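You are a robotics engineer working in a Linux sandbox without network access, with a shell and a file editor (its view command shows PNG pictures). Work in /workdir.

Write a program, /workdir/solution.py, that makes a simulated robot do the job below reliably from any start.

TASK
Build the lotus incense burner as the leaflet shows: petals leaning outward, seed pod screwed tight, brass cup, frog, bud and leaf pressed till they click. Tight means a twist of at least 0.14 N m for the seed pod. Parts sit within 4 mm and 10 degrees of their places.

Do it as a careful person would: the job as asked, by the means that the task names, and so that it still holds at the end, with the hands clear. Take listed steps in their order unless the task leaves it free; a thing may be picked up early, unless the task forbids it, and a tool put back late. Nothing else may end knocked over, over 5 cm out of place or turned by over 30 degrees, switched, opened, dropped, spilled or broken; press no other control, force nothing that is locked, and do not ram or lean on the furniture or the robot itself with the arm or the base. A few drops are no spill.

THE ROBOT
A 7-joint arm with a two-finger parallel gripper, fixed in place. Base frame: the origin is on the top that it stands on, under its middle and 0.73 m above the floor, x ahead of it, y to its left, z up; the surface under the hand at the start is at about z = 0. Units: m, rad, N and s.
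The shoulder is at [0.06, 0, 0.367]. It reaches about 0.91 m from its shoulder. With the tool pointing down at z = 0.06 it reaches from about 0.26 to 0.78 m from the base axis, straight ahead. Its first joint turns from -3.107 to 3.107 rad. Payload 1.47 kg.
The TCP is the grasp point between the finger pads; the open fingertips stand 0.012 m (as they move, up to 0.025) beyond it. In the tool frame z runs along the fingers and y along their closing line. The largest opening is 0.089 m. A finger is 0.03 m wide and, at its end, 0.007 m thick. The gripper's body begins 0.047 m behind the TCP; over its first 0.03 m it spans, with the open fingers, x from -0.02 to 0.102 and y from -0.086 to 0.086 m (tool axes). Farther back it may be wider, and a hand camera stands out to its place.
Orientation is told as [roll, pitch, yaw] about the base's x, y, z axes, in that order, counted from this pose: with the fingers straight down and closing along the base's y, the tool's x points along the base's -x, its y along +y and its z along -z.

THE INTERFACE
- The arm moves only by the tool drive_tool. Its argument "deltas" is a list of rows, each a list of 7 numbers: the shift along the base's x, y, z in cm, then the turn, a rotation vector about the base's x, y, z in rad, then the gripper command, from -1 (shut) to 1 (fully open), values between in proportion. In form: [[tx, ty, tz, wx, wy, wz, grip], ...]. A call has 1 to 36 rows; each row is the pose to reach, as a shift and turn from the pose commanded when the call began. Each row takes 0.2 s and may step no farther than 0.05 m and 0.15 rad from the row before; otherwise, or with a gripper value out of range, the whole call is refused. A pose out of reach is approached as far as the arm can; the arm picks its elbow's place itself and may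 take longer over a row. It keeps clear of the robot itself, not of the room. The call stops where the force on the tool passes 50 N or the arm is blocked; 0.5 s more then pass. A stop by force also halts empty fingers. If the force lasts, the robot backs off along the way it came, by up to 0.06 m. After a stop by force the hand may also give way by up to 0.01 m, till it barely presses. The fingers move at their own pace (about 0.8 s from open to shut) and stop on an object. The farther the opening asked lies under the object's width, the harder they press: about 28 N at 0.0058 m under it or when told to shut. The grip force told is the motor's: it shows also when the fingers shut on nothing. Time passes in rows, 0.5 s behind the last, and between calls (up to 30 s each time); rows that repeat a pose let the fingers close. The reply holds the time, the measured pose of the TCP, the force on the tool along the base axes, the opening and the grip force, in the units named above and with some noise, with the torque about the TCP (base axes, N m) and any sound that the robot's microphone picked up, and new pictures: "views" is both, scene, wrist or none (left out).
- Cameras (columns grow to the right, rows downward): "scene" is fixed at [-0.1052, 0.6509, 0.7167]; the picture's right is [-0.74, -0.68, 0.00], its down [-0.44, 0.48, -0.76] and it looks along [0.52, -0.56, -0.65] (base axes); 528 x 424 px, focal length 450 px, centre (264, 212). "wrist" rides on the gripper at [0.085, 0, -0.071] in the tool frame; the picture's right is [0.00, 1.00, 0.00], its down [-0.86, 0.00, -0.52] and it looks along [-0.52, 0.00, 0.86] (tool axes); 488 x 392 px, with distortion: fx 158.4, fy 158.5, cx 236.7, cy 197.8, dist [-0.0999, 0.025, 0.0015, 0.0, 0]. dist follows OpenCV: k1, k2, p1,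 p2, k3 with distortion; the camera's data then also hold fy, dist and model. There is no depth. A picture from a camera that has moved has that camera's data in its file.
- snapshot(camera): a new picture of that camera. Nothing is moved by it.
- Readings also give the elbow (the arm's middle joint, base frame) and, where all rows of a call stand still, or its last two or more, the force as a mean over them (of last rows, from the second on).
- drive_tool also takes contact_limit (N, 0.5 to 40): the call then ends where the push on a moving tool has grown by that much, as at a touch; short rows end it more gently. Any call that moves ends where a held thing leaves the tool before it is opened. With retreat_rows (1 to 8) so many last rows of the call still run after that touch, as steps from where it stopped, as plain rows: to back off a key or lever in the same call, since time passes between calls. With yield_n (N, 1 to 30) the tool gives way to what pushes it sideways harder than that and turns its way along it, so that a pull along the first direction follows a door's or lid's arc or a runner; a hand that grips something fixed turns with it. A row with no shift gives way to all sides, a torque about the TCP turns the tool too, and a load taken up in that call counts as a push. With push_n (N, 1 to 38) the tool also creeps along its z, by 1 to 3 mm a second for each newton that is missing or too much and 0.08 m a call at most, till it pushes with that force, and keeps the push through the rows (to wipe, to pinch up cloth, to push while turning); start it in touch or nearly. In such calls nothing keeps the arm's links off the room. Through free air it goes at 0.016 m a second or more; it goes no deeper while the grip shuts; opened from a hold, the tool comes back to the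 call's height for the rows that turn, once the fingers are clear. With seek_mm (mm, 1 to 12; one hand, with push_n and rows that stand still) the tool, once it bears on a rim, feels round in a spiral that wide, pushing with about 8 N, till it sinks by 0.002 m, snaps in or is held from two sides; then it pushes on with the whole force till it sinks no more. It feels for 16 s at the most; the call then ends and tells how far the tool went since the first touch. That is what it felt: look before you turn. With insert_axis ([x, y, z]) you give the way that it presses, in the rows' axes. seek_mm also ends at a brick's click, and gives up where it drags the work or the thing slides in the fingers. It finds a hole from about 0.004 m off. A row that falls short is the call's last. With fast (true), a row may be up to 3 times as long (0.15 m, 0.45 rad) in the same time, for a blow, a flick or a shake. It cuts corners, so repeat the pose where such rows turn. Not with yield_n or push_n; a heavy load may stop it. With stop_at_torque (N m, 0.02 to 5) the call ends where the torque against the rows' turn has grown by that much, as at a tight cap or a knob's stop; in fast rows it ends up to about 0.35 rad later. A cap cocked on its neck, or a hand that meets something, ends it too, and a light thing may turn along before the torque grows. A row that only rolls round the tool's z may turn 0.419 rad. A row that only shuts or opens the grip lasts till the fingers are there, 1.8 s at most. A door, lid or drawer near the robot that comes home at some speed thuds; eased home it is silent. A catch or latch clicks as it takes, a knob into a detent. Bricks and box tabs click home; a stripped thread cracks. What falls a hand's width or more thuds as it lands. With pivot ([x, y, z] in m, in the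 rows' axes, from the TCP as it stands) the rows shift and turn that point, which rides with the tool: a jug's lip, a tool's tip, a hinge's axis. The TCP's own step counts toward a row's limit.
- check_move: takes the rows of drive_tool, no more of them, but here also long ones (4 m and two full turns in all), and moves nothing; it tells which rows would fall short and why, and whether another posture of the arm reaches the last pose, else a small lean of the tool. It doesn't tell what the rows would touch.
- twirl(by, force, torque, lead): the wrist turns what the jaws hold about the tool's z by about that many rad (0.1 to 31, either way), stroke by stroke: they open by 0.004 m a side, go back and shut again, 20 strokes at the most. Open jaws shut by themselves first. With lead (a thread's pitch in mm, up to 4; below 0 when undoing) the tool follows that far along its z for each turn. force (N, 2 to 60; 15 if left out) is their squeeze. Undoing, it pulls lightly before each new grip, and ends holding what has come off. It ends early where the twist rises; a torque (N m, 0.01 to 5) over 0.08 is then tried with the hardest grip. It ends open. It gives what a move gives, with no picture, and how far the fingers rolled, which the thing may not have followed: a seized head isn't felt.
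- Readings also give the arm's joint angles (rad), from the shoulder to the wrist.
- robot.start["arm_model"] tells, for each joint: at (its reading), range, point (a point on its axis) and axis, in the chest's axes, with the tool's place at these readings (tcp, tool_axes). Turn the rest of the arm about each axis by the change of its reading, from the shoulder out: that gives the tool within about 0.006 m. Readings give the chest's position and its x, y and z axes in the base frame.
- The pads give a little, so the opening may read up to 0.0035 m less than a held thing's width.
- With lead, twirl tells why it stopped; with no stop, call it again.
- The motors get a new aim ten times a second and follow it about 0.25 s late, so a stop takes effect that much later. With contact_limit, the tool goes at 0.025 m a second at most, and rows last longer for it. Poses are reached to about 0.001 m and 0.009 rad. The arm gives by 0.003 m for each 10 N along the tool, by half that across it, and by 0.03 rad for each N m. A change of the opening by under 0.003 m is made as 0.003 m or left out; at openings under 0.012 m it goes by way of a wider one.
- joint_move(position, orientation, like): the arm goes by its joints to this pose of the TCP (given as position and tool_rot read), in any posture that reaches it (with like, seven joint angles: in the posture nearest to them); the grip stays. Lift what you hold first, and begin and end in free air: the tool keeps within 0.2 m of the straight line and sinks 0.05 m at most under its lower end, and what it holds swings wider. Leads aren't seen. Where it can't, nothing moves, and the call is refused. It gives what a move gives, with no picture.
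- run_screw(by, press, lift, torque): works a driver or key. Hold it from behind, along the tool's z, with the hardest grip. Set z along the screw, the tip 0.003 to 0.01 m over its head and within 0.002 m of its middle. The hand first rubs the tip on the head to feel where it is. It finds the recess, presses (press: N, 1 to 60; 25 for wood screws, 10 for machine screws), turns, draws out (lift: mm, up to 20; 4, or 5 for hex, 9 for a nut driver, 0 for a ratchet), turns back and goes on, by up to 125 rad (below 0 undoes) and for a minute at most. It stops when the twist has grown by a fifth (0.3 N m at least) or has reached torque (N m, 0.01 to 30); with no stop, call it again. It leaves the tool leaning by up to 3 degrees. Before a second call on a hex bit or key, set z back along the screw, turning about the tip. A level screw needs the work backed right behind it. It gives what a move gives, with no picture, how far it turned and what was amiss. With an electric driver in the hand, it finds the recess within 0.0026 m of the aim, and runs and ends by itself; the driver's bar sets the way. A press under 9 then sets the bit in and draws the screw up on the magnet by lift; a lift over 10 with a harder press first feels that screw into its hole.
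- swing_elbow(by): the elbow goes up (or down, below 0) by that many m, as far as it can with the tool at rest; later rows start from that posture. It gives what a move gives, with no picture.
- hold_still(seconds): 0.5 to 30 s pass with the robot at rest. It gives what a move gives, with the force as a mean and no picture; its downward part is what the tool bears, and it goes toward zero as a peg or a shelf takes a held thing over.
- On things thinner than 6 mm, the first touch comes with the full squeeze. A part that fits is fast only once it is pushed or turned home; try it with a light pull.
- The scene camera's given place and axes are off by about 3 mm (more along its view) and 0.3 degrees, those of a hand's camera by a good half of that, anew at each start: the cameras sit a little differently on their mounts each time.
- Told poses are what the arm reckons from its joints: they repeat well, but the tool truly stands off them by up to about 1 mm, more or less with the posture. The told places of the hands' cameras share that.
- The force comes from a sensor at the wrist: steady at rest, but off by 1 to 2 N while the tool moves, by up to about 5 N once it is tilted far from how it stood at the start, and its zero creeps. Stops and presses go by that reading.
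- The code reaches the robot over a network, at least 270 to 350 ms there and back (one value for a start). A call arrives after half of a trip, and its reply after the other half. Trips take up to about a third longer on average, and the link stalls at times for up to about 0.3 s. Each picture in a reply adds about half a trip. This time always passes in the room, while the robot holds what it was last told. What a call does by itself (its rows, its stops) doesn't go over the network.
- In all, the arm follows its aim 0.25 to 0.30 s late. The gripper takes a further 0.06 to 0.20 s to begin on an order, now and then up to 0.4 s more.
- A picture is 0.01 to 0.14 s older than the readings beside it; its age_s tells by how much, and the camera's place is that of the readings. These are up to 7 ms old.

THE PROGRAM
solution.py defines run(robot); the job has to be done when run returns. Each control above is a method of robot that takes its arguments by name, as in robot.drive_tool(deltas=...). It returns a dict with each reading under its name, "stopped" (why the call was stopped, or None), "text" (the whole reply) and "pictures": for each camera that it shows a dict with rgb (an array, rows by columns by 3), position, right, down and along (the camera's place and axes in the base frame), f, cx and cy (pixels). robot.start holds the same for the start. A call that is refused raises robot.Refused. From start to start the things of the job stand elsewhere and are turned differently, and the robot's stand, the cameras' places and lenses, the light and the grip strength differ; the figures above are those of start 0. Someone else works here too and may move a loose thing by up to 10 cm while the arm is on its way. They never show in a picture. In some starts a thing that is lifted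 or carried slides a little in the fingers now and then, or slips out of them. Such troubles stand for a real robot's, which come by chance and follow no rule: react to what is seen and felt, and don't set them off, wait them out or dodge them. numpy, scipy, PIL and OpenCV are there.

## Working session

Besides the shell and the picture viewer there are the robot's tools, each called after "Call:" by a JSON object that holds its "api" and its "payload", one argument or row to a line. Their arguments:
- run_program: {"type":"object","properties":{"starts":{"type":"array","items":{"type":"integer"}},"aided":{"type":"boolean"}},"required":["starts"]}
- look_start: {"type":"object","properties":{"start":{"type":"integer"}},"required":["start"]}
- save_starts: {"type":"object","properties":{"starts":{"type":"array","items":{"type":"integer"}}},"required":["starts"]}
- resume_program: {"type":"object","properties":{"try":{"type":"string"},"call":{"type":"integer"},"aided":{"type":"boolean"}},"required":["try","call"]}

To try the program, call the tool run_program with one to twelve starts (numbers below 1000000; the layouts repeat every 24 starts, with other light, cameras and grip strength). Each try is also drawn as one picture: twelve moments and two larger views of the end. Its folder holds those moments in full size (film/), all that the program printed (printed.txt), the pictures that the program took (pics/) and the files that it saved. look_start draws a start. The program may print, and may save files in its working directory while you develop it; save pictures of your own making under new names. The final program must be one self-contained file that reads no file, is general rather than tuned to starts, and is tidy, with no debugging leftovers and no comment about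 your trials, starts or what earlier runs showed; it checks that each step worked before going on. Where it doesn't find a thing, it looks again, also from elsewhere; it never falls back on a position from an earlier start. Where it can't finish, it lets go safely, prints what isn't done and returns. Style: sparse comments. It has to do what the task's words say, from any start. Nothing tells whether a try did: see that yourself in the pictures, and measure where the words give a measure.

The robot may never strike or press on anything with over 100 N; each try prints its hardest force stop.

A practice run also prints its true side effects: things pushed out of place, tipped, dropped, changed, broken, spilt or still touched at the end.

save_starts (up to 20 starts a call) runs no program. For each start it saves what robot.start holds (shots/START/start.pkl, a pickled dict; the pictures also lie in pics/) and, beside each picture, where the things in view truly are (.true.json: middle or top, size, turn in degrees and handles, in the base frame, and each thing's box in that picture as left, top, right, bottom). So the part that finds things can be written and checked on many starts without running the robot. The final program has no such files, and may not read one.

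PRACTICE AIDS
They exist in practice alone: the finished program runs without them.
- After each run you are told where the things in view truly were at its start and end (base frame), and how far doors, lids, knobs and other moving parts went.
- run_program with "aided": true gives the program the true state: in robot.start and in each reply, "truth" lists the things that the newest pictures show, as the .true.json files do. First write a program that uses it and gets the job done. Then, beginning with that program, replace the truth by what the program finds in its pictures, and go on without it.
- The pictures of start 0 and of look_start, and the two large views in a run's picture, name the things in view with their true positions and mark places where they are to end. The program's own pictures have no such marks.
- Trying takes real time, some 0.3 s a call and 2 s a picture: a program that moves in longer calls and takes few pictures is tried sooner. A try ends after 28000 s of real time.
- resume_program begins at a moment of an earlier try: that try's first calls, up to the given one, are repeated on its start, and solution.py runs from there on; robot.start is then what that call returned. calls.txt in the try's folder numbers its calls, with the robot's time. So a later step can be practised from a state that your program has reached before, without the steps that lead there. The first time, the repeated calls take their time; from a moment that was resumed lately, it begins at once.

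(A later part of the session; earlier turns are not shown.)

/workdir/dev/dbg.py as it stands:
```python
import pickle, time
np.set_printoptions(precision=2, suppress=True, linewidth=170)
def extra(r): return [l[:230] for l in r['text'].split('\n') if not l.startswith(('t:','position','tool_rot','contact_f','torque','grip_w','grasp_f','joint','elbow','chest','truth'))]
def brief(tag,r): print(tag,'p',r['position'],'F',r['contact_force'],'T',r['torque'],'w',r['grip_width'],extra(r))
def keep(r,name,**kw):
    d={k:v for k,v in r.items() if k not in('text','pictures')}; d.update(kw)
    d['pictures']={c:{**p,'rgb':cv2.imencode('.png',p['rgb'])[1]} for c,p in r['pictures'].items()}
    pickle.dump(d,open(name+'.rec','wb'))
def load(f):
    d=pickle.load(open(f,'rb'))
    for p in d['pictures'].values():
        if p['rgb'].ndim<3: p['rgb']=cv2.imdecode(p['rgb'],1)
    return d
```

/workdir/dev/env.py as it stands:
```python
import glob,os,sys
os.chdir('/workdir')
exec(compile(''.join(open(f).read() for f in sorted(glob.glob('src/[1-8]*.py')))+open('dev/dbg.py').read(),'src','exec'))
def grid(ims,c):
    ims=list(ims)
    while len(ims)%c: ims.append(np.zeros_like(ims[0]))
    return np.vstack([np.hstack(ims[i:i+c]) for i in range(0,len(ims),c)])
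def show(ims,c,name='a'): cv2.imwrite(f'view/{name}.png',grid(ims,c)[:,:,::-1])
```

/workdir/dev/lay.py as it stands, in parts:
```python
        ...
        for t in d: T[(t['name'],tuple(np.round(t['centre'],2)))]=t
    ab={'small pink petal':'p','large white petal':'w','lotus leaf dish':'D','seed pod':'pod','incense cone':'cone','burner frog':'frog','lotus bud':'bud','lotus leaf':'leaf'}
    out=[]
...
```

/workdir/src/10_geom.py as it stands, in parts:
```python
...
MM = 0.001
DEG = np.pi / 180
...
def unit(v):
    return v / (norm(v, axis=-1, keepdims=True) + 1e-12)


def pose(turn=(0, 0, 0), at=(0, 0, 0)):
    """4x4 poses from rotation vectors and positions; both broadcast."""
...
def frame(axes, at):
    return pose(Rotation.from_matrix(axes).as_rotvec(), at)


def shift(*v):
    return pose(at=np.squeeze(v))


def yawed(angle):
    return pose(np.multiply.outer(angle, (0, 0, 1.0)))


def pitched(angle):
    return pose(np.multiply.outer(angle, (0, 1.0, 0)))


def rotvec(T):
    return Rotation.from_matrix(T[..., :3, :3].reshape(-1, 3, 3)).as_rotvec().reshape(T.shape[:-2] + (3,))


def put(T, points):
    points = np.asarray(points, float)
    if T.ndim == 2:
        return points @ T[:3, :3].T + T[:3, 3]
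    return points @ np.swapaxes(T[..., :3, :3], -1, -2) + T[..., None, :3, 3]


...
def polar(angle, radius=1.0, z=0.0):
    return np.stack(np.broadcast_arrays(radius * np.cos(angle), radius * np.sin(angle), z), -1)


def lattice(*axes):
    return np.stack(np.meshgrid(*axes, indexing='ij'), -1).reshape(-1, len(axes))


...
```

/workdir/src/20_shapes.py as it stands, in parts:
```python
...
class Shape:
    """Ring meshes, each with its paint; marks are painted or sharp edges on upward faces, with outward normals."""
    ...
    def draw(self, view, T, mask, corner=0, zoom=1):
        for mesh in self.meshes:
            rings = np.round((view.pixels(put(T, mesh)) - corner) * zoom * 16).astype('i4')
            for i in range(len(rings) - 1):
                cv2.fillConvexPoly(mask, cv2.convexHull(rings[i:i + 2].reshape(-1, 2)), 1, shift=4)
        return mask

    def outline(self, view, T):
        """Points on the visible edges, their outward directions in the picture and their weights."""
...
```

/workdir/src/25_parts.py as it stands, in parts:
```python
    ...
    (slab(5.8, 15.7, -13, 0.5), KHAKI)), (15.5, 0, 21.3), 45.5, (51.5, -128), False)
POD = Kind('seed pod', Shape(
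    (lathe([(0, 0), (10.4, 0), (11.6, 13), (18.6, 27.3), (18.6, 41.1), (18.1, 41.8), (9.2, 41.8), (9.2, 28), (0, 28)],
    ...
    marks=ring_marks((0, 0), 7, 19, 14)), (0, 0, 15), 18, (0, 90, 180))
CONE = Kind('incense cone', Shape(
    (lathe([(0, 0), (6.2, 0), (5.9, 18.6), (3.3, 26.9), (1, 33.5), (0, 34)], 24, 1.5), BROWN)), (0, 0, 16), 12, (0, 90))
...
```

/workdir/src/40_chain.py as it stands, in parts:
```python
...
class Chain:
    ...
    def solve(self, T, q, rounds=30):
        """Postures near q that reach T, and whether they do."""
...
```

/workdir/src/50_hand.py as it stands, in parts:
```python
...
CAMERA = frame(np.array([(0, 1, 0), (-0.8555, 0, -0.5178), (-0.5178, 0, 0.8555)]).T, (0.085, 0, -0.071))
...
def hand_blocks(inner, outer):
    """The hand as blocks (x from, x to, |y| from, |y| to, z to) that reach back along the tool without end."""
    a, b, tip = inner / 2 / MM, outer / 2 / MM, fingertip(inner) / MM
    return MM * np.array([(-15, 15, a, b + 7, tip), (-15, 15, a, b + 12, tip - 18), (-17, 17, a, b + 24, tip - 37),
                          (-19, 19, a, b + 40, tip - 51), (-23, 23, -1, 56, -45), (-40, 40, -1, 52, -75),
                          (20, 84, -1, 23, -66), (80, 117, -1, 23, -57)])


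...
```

```bash
cd /workdir && cat > src/30_view.py <<'E'
# ---------------------------------------------------------------- seeing

class Lens:
    """What all pictures of the wrist camera share: its true seat on the hand and the colour of the light."""

    def __init__(self):
        self.correction = np.eye(4)
        self.light = np.ones(3)


class View:
    def __init__(self, picture, lens, opening):
        self.lens, self.opening = lens, opening
        self.rgb = picture['rgb']
        self.told = frame(np.stack([picture[k] for k in ('right', 'down', 'along')], 1), picture['position'])
        self.focal = np.array([picture['f'], picture.get('fy', picture['f'])])
        self.centre = np.array([picture['cx'], picture['cy']])
        self.dist = np.array(picture.get('dist', np.zeros(5)), float)
        self.nudge = np.eye(4)
        self.cache = {}

    @property
    def T(self):
        return self.told @ self.lens.correction @ self.nudge

    def kept(self, name, make):
        if name not in self.cache:
            self.cache[name] = make()
        return self.cache[name]

    def project(self, local):
        k1, k2, p1, p2, _ = self.dist.tolist()
        depth = np.maximum(local[..., 2], 1e-3)
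        x, y = np.clip(local[..., 0] / depth, -3, 3), np.clip(local[..., 1] / depth, -3, 3)
        r2 = x * x + y * y
        gain = 1 + r2 * (k1 + k2 * r2) + 2 * (p1 * y + p2 * x)
        return np.stack([x * gain + p2 * r2, y * gain + p1 * r2], -1) * self.focal + self.centre

    def pixels(self, points):
        return self.project(put(inv(self.T), points))

    def rays(self, pixels):
        matrix = np.array([[self.focal[0], 0, self.centre[0]], [0, self.focal[1], self.centre[1]], [0, 0, 1]])
        flat = cv2.undistortPoints(np.array(pixels, float).reshape(-1, 1, 2), matrix, self.dist)[:, 0]
        return unit(np.c_[flat, np.ones(len(flat))]) @ self.T[:3, :3].T

    def inside(self, pixels, margin=0):
        return ((pixels >= margin) & (pixels <= np.array(self.rgb.shape[1::-1]) - 1 - margin)).all(-1)

    def read(self, image, pixels):
        """The image's values at the nearest pixels, or at its border."""
        index = np.round(pixels).astype('i4')
        return image[np.clip(index[..., 1], 0, image.shape[0] - 1), np.clip(index[..., 0], 0, image.shape[1] - 1)]

    def hand_mask(self):
        """Where the picture shows the hand, or ends."""
        def make():
            mask = np.zeros(self.rgb.shape[:2], 'u1')
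            to_camera = inv(CAMERA @ self.lens.correction)
            blocks = hand_blocks(self.opening, self.opening)[:5]
            for (x0, x1, y0, y1, z), back in zip(blocks, np.r_[blocks[1:4, 4] - 2 * MM, -0.075, -0.09]):
                for side in (1, -1):
                    corners = lattice((x0, x1), np.linspace(y0, y1, 4) * side, np.linspace(back, z, 4))
                    corners = self.project(put(to_camera, corners))
                    cv2.fillConvexPoly(mask, cv2.convexHull(np.round(corners).astype('i4')), 1)
            mask[:3], mask[:, 0], mask[:, -1], mask[int(0.79 * len(mask)):] = 1, 1, 1, 1
            return cv2.dilate(mask, np.ones((3, 3), 'u1')) > 0
        return self.kept('hand', make)

    def tones(self):
        """Per pixel two log colour ratios and the log brightness, all against the table top's."""
        def make():
            logs = np.log(cv2.GaussianBlur(self.rgb.astype('f4'), (0, 0), 0.6) / self.lens.light.astype('f4') + 0.08)
            red, blue, level = logs[..., 0] - logs[..., 1], logs[..., 2] - logs[..., 1], logs.mean(-1)
            plain = (np.hypot(red, blue) < 0.08) & (np.abs(level) < 0.7) & ~self.hand_mask()
            small = (slice(None, None, 4),) * 2
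            weight, around = plain[small].astype('f4'), 0.08
            for _ in range(3):
                total = cv2.GaussianBlur(weight, (0, 0), 7) + 0.02
                around = (cv2.GaussianBlur(weight * level[small], (0, 0), 7) + 0.02 * np.mean(around)) / total
                weight = plain[small] / (1 + ((level[small] - around) / 0.12) ** 4)
            return np.dstack([red, blue, level - cv2.resize(around, level.shape[::-1])])
        return self.kept('tones', make)

    def edges(self, at, normal, reach):
        """Offset along each normal of the nearest clear edge, and how clear it is."""
        steps = np.arange(-reach - 2, reach + 2.01, 0.5)
        line, side = at[:, None] + steps[:, None] * normal[:, None], normal[:, None, ::-1] * (0.7, -0.7)
        image = self.kept('image', lambda: self.rgb.astype('f4') * np.float32(110 / self.lens.light))
        profile = sum(cv2.remap(image, (line + s * side).astype('f4'), None, cv2.INTER_CUBIC,
                                borderMode=cv2.BORDER_REPLICATE) for s in (-1, 0, 1)) / 3
        slope, steps = profile[:, 2:] - profile[:, :-2], steps[2:-2]
        grey = slope.mean(-1, keepdims=True)
        strength = np.sqrt(grey[..., 0] ** 2 + 3 * ((slope - grey) ** 2).sum(-1))
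        left, peak, right = strength[:, :-2], strength[:, 1:-1], strength[:, 2:]
        merit = (peak >= right) & (peak > left) & (np.abs(steps) <= reach)
        merit = merit * np.sqrt(peak) * np.minimum(peak / 8, 1) * np.exp(-0.6 * (steps / reach) ** 2)
        best = merit.argmax(1)
        left, peak, right = (a[np.arange(len(at)), best] for a in (left, peak, right))
        offset = steps[best] + 0.25 * (left - right) / np.minimum(left - 2 * peak + right, -1e-6)
        found = merit.max(1) > 0
        return offset * found, np.clip((peak - 2) / 12, 0, 1) * found


def twist(x):
    return pose(x[3:], x[:3])


def spread(T, slide, lift, tip, spin):
    """Covariance of a pose, in its own axes, from deviations along and about the level and upright axes."""
    axes = np.kron(np.eye(2), T[:3, :3])
    return axes.T @ np.diag(np.square([slide, slide, lift, tip, tip, spin])) @ axes


def fit(shape, T, prior, views, reaches, covers=(), floor=-1.0, slack=0.25 * MM, calibrate=False):
    """Fits a shape's edges to the views, past the covers (shape, pose) and above the floor.

    Returns the pose, its covariance and the share of the outline that lies on edges.
    """
    size = 12 + 6 * len(views)
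    lens, start, seat = views[0].lens, T, views[0].lens.correction
    stiffness = np.diag(1 / np.square(np.r_[np.ones(6), np.repeat((2 * MM, 0.004) if calibrate else (1e-7, 1e-7), 3),
                                            np.tile(np.repeat((slack, 2.5 * slack), 3), len(views))]))
    stiffness[:6, :6] = inv(prior)
    x, support = np.zeros(size), 0.0
    masks = [cover_masks(view, covers, put(T, shape.centre), shape.size) for view in views]
    for reach in reaches:
        rows, misses, weights, lengths = [], [], [], []
        for k, (view, mask) in enumerate(zip(views, masks)):
            points, normal, length = shape.outline(view, T)
            world = put(T, points)
            at, depth = view.pixels(world), norm(world - view.T[:3, 3], axis=1)
            seen = ~view.read(view.hand_mask(), at) & (world[:, 2] > floor) & (view.read(mask, at) > depth)
            if seen.sum() < 4:
                continue
            points, normal, length, world, at = (a[seen] for a in (points, normal, length, world, at))
            miss, clear = view.edges(at, normal, reach)
            pull = np.stack([((view.pixels(world + d) - at) * normal).sum(1) for d in np.eye(3) * 1e-5], 1) * 1e5
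            row = np.zeros((len(at), size))
            own, held = pull @ T[:3, :3], pull @ view.T[:3, :3]
            row[:, :6] = np.hstack([own, np.cross(points, own)])
            row[:, 6:12] = -np.hstack([held, np.cross(put(inv(view.T), world), held)])
            row[:, 12 + 6 * k:18 + 6 * k] = row[:, 6:12]
            rows.append(row), misses.append(miss), weights.append(length * clear), lengths.append(length)
        if not rows:
            support, hessian = 0.0, stiffness
            break
        J, miss, weight, step = np.vstack(rows), np.concatenate(misses), np.concatenate(weights), np.zeros(size)
        for scale in np.maximum(reach * np.array([0.8, 0.4, 0.25, 0.25]), 0.35):
            trust = weight / (1 + ((miss - J @ step) / scale) ** 2) ** 1.5 / 0.45 ** 2
            hessian = J.T @ (trust[:, None] * J) + stiffness
            step = np.linalg.solve(hessian, J.T @ (trust * miss) - stiffness @ x)
        x += step
        support = (weight * np.exp(-((miss - J @ step) / 0.7) ** 2)).sum() / np.concatenate(lengths).sum()
        T, lens.correction = start @ twist(x[:6]), seat @ twist(x[6:12]) if calibrate else seat
        for view, nudge in zip(views, x[12:].reshape(-1, 6)):
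            view.nudge = twist(nudge)
    for view in views:
        view.nudge = np.eye(4)
    return T, inv(hessian)[:6, :6], support


def cover_masks(view, covers, centre, size):
    """Per pixel the distance from which on something is hidden by the covers."""
    depth, eye = np.full(view.rgb.shape[:2], 9.0, 'f4'), view.T[:3, 3]
    for shape, T in covers:
        middle = put(T, shape.centre)
        if norm(np.cross(middle - eye, unit(centre - eye))) < shape.size + size:
            mask = cv2.dilate(shape.draw(view, T, np.zeros(depth.shape, 'u1')), np.ones((5, 5), 'u1')) > 0
            depth[mask] = np.minimum(depth[mask], norm(middle - eye) - 0.3 * shape.size)
    return depth


def table_colour(views):
    """The colour of the top, as the commonest dull colour in the views."""
    colours = np.vstack([view.rgb[4:220:3, ::3].reshape(-1, 3) for view in views]) + 1.0
    ratios = np.log(colours[:, ::2] / colours[:, 1:2])
    mode = np.median(ratios, 0)
    for _ in range(8):
        near = norm(ratios - mode, axis=1) < 0.06
        mode = np.median(ratios[near], 0)
    return np.median(colours[near, 1]) * np.exp([mode[0], 0, mode[1]])


E
cat >> dev/dbg.py <<'E'
KINDS={'small pink petal':PINK_PETAL,'large white petal':WHITE_PETAL,'seed pod':POD,'brass incense cup':CUP,'incense cone':CONE,'burner frog':FROG,'lotus bud':BUD,'lotus leaf':LEAF}
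def overlay(v,sets,N=260,pad=8):
    allp=np.vstack([s[0] for s in sets]); lo=np.maximum(allp.min(0)-pad,0); hi=np.minimum(allp.max(0)+pad,v.rgb.shape[1::-1])
    c=(lo+hi)/2; half=max((hi-lo).max()/2,10); k=N/(2*half)
    M=np.array([[k,0,N/2-k*c[0]],[0,k,N/2-k*c[1]]])
    im=cv2.warpAffine(np.clip(v.rgb*(125/v.lens.light),0,255).astype('u1'),M,(N,N),flags=cv2.INTER_CUBIC)
    for uv,col in sets:
        for p in uv@M[:,:2].T+M[:,2]: cv2.circle(im,tuple(int(round(x*16)) for x in np.clip(p,-1e4,1e4)),14,col,-1,cv2.LINE_AA,4)
    return im
def over(v,shape,T,N=260,text='',pad=8):
    P=shape.outline(v,T)[0]
    im=overlay(v,[(v.pixels(put(T,P if len(P) else shape.points[::9])),(255,0,0))],N,pad); cv2.putText(im,text,(2,12),0,.42,(255,255,0),1); return im
E
cat >> dev/env.py <<'E'
RUNS=sorted(glob.glob('runs/01[23]_start*'))
def dataset(d):
    lens=Lens(); recs=[load(f) for f in sorted(glob.glob(d+'/[0-9]*.rec'))]
    V=[View(r['pictures']['wrist'],lens,r['grip_width']) for r in recs]
    sv=[v for v,r in zip(V,recs) if 'target' not in r]; lens.light=table_colour(sv)
    near={}
    for v,r in zip(V,recs):
        if 'target' in r: near.setdefault((r['target']['name'],tuple(r['target']['centre'])),(r['target'],[]))[1].append(v)
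    return lens,sv,list(near.values()),pickle.load(open(d+'/truth.pkl','rb'))
E
cat > dev/t_cal.py <<'E'
exec(open('dev/env.py').read())
ims=[]; out={}
for d in RUNS:
    lens,sv,near,truth=dataset(d); t,vs=[n for n in near if 'dish' in n[0]['name']][0]
    T=shift(*t['centre'][:2],0)@yawed((t['yaw']+90)*DEG); t0=time.time()
    allv=sv+[v for n in near for v in n[1]]
    vs=[v for v in allv if norm(v.T[:3,3]-T[:3,3])<.45 and v.T[2,3]/norm(v.T[:3,3]-T[:3,3])>.6 and not v.read(v.hand_mask(),v.pixels(T[:3,3]))]
    T2,C,s=fit(HUB,T,spread(T,3*MM,.3*MM,.002,.03),vs,[3,3,2,2,1.5,1.5],floor=.0165,calibrate=True)
    c=lens.correction; print(d[-7:],len(vs),lens.light,(T2[:3,3]-T[:3,3])*1000,rotvec(inv(T)@T2)/DEG,round(s,2),c[:3,3]*1000,rotvec(c)*1000,round(time.time()-t0,1))
    out[d]=(c,T2)
    if len(ims)<6: ims.append(over(vs[0],HUB,T2,330)); ims.append(over(vs[-1],HUB,T2,330))
pickle.dump(out,open('dev/cals.pkl','wb'))
v=sv[0]; m=v.rgb.copy(); m[v.hand_mask()]//=2; m[v.hand_mask(),0]=160; ims.append(cv2.resize(m,(330,330)))
r=load('runs/011_start10/h_pod.pkl'); v=View(r['pictures']['wrist'],Lens(),r['grip_width']); v.lens.correction=twist(pickle.load(open('runs/006_start10/cam.cal','rb'))[0]); m=v.rgb.copy()
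m[cv2.Canny(v.hand_mask().astype('u1')*255,1,2)>0]=(255,0,0); ims.append(cv2.resize(m[170:335,155:320],(330,330)))
show(ims,4)
E
python dev/t_cal.py
```

```text
start24 13 [117.  110.  100.7] [ 0.17 -0.12 -0.  ] [-0.03  0.03 -0.07] 0.89 [ 0.04 -0.04 -2.41] [-2.1  -0.13 -1.47] 0.3
start25 15 [118.26 107.   100.02] [-0.2   0.97 -0.17] [-0.14  0.12  0.24] 0.89 [ 1.43  2.8  -1.25] [-4.33  1.86 -0.3 ] 0.3
start26 16 [94.19 82.   82.  ] [ 0.43 -0.07 -0.27] [-0.12  0.11  0.22] 0.9 [ 0.11 -0.67 -3.04] [2.77 1.13 2.26] 0.3
start28 17 [112.27 107.    96.22] [-0.91  0.56 -0.  ] [-0.08  0.05 -0.12] 0.86 [-2.24 -0.07  2.78] [-0.84  1.94 -3.26] 0.4
start30 13 [105.92 103.    99.45] [-1.19  0.24 -0.23] [-0.04  0.05  0.28] 0.9 [1.   0.14 0.13] [ 1.32 -2.16 -0.91] 0.3
start31 15 [136.91 134.   131.34] [-0.63 -0.18 -0.06] [-0.03  0.05  0.43] 0.88 [ 0.06  0.4  -1.55] [-0.08  0.88  0.74] 0.3
start33 14 [125.03 117.   105.75] [-0.86  0.54 -0.07] [-0.08  0.09 -0.42] 0.88 [ 0.63  3.32 -1.3 ] [-0.41  0.95  3.75] 0.3
start35 16 [104.93  96.    86.31] [-0.48  0.04 -0.17] [0.13 0.1  0.18] 0.85 [0.73 2.7  1.04] [-1.97  1.    4.47] 0.3
start37 19 [124.93 124.   117.4 ] [-0.17 -0.33  0.96] [ 0.09  0.05 -0.48] 0.65 [2.31 3.47 0.11] [2.52 1.83 0.84] 0.4
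start38 12 [127.32 120.   116.79] [-0.15 -0.97 -0.15] [-0.02 -0.04 -0.2 ] 0.91 [-0.35  1.25  1.89] [ 2.97  3.   -0.09] 0.3
start41 10 [111.68 108.   104.73] [-0.29  0.05 -0.12] [-0.03  0.04 -0.05] 0.9 [-1.78  1.74  0.27] [-1.21  3.46  2.07] 0.2
start43 15 [127.93 110.    96.99] [-0.16  0.55 -0.09] [0.02 0.07 0.21] 0.88 [ 1.78  0.13 -1.02] [-0.45  2.17  1.59] 0.3
start44 12 [121.79 111.   104.13] [ 0.68  0.69 -0.05] [ 0.03  0.1  -0.08] 0.91 [-0.41  1.17 -1.26] [ 0.09  1.76 -0.51] 0.3
start47 19 [100.9   96.    90.86] [ 0.09  0.09 -0.  ] [ 0.   -0.   -0.13] 0.85 [-0.01  0.51  2.2 ] [-1.63  1.91  1.09] 0.5
```

View /workdir/view/a.png

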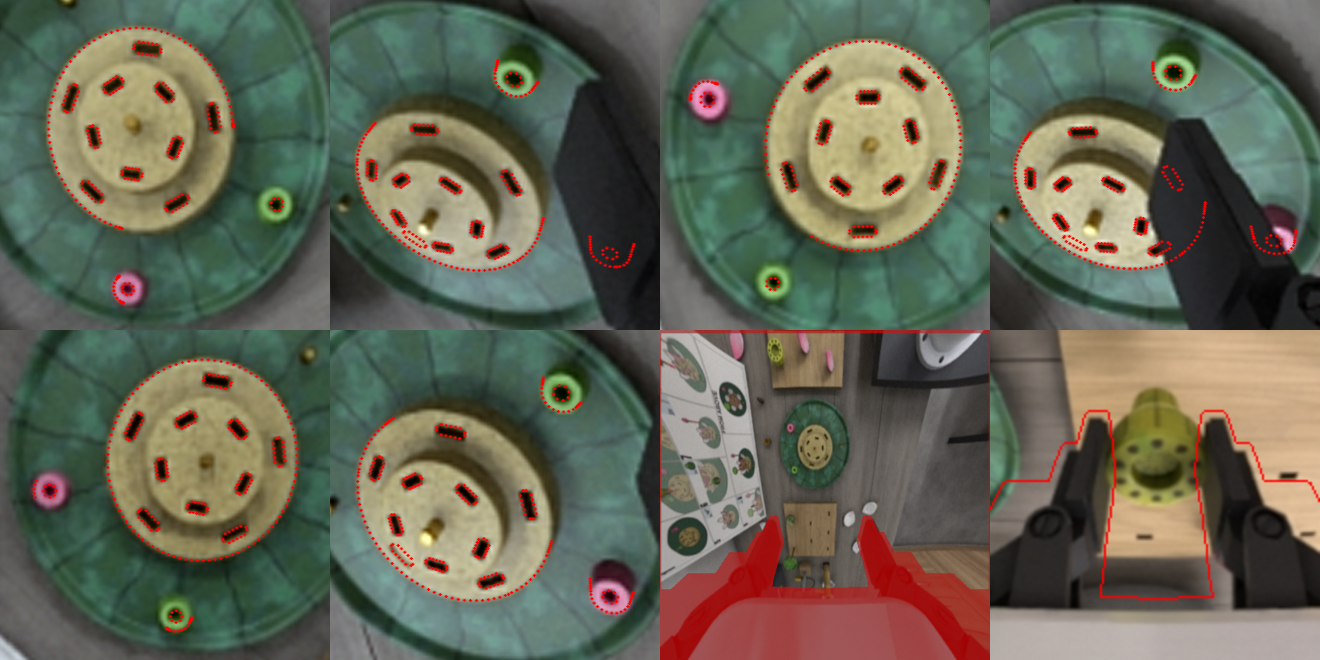

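```bash
cd /workdir && cat >> dev/env.py <<'E'
def truth_poses(t):
    K=KINDS[t['name']]; c=np.array(t['centre']); S=K.shape
    if 'petal' in t['name']: Rs=[yawed(t['yaw']*DEG)@pitched(t['tilt']*DEG)] if t['tilt']<100 else [yawed((t['yaw']+a)*DEG)@pitched(-t['tilt']*DEG) for a in range(0,360,10)]
    elif K is FROG: Rs=[yawed((t['yaw']-90)*DEG)]
    else: Rs=[yawed(a*DEG)@pitched(t['tilt']*DEG) for a in (range(0,360,10) if t['tilt']>10 else [0])]
    return K,[shift(c)@R@shift(-S.centre) for R in Rs]
E
cat > dev/t_col.py <<'E'
exec(open('dev/env.py').read())
cals=pickle.load(open('dev/cals.pkl','rb')); data={}; fits={}
def add(k,v,uv,n=60):
    uv=uv[v.inside(uv,3)]; uv=uv[~v.read(v.hand_mask(),uv)]
    if len(uv): data.setdefault(k,[]).append(v.read(v.tones(),uv[np.random.randint(len(uv),size=n)]))
def paint_px(v,S,T,paint):
    m=np.zeros(v.rgb.shape[:2],'u1'); ps=[f[0,7] for f in np.split(S.faces,np.cumsum([(len(g)-1)*g.shape[1] for g in S.meshes])[:-1])]
    o=np.zeros_like(m)
    for g,p in zip(S.meshes,ps): Shape((g,p)).draw(v,T,m if p==paint else o)
    m=cv2.erode(m,np.ones((3,3),'u1'))&(1-cv2.dilate(o,np.ones((3,3),'u1'))); return np.argwhere(m)[:,::-1].astype(float)
for d in RUNS:
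    lens,sv,near,truth=dataset(d); lens.correction,D=cals[d]
    for t,vs in near:
        if 'dish' in t['name']:
            for v in vs+sv[:1]:
                add('glaze',v,v.pixels(put(D,polar(np.r_[1.2:2.8:.05,-2.8:-1.2:.05],np.random.uniform(.08,.11,64),.011))))
                add('hub',v,v.pixels(put(D,polar(np.arange(30.),.015,.041))))
            continue
        if t['name'] not in KINDS: continue
        K,Ts=truth_poses(t)
        if len(Ts)>1: continue
        T,C,s=fit(K.shape,Ts[0],spread(Ts[0],MM,MM,.03,.03),vs,[2,1.5],floor=.022 if t['centre'][2]>.03 else -1)
        fits.setdefault(K.name,[]).append(s)
        if s<.5: continue
        for v in vs:
            for p in np.unique(K.shape.faces[:,7]):
                if p==KHAKI and t['tilt']<10: continue
                uv=paint_px(v,K.shape,T,p)
                add(f'{K.name} {int(p)}',v,uv)
            if t['centre'][2]<.02: add('table',v,v.pixels(np.array(t['centre'])*(1,1,0)+polar(np.arange(20.),.045)))
            elif K in(POD,FROG): add('wood',v,v.pixels(np.array(t['centre'])*(1,1,0)+polar(np.arange(20.),.025,.02)))
        for v in sv[:1]:
            add('dark',v,v.pixels(lattice(np.arange(0.1,.135,.01),np.r_[-.2:-.1:.02,.1:.2:.02],[.1])),10)
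data={k:np.vstack(v) for k,v in data.items()}; pickle.dump(data,open('dev/colours.pkl','wb'))
for k,v in fits.items(): print(k,np.percentile(v,[0,10,50,90]))
ims=[]
for k,X in sorted(data.items()):
    print(f'{k:16}',len(X),np.median(X,0),(np.percentile(X,84,0)-np.percentile(X,16,0))/2)
    im=np.zeros((400,260,3),'u1'); cv2.line(im,(100,0),(100,259),(0,0,160)); cv2.line(im,(0,70),(259,70),(0,0,160)); cv2.line(im,(0,330),(259,330),(0,0,160))
    X=X[np.random.permutation(len(X))[:2500]]
    im[np.clip(70-X[:,1]*130,0,259).astype(int),np.clip(100+X[:,0]*130,0,259).astype(int)]=255
    im[np.clip(330-X[:,2]*55,260,399).astype(int),np.clip(np.hypot(X[:,0],X[:,1])*170,0,259).astype(int)]=(255,255,0)
    cv2.putText(im,k,(2,12),0,.45,(0,255,0),1); ims.append(im)
show(ims,6)
E
python dev/t_col.py
```

```text
pink petal [0.27 0.79 0.9  0.93]
white petal [0.37 0.74 0.9  0.93]
seed pod [0.74 0.76 0.82 0.85]
brass cup [0.38 0.41 0.55 0.66]
bud [0.33 0.56 0.74 0.82]
frog [0.56 0.67 0.73 0.82]
incense cone [0.73 0.76 0.89 0.95]
leaf [0.81 0.82 0.86 0.88]
brass cup 7      1080 [ 0.2  -0.71 -0.57] [0.11 0.42 0.47]
bud 6            1560 [ 0.6   0.26 -0.01] [0.07 0.07 0.24]
bud 7            1560 [ 0.22 -0.41 -0.37] [0.06 0.12 0.19]
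dark             1950 [-0.02  0.03 -0.24] [0.03 0.06 0.23]
frog 9           1320 [-0.13 -0.31 -0.14] [0.02 0.05 0.26]
glaze            2520 [-0.36 -0.15 -0.13] [0.06 0.06 0.19]
hub              2520 [ 0.05 -0.32  0.3 ] [0.01 0.04 0.07]
incense cone 11  1680 [ 0.21 -0.09 -0.9 ] [0.06 0.04 0.33]
leaf 10          840 [-0.4  -0.62 -0.07] [0.05 0.1  0.17]
leaf 7           840 [ 0.13 -0.32 -0.16] [0.02 0.1  0.23]
pink petal 4     6600 [ 0.05 -0.27  0.02] [0.01 0.05 0.12]
pink petal 6     7680 [0.31 0.18 0.39] [0.15 0.05 0.12]
seed pod 8       1680 [-0.06 -0.7   0.04] [0.02 0.2  0.28]
table            14640 [ 0.01 -0.01 -0.01] [0.01 0.01 0.09]
white petal 4    5340 [ 0.05 -0.27 -0.04] [0.01 0.05 0.18]
white petal 5    7560 [-0.04  0.05  0.59] [0.01 0.02 0.09]
wood             3000 [ 0.1  -0.23  0.01] [0.09 0.14 0.18]
```

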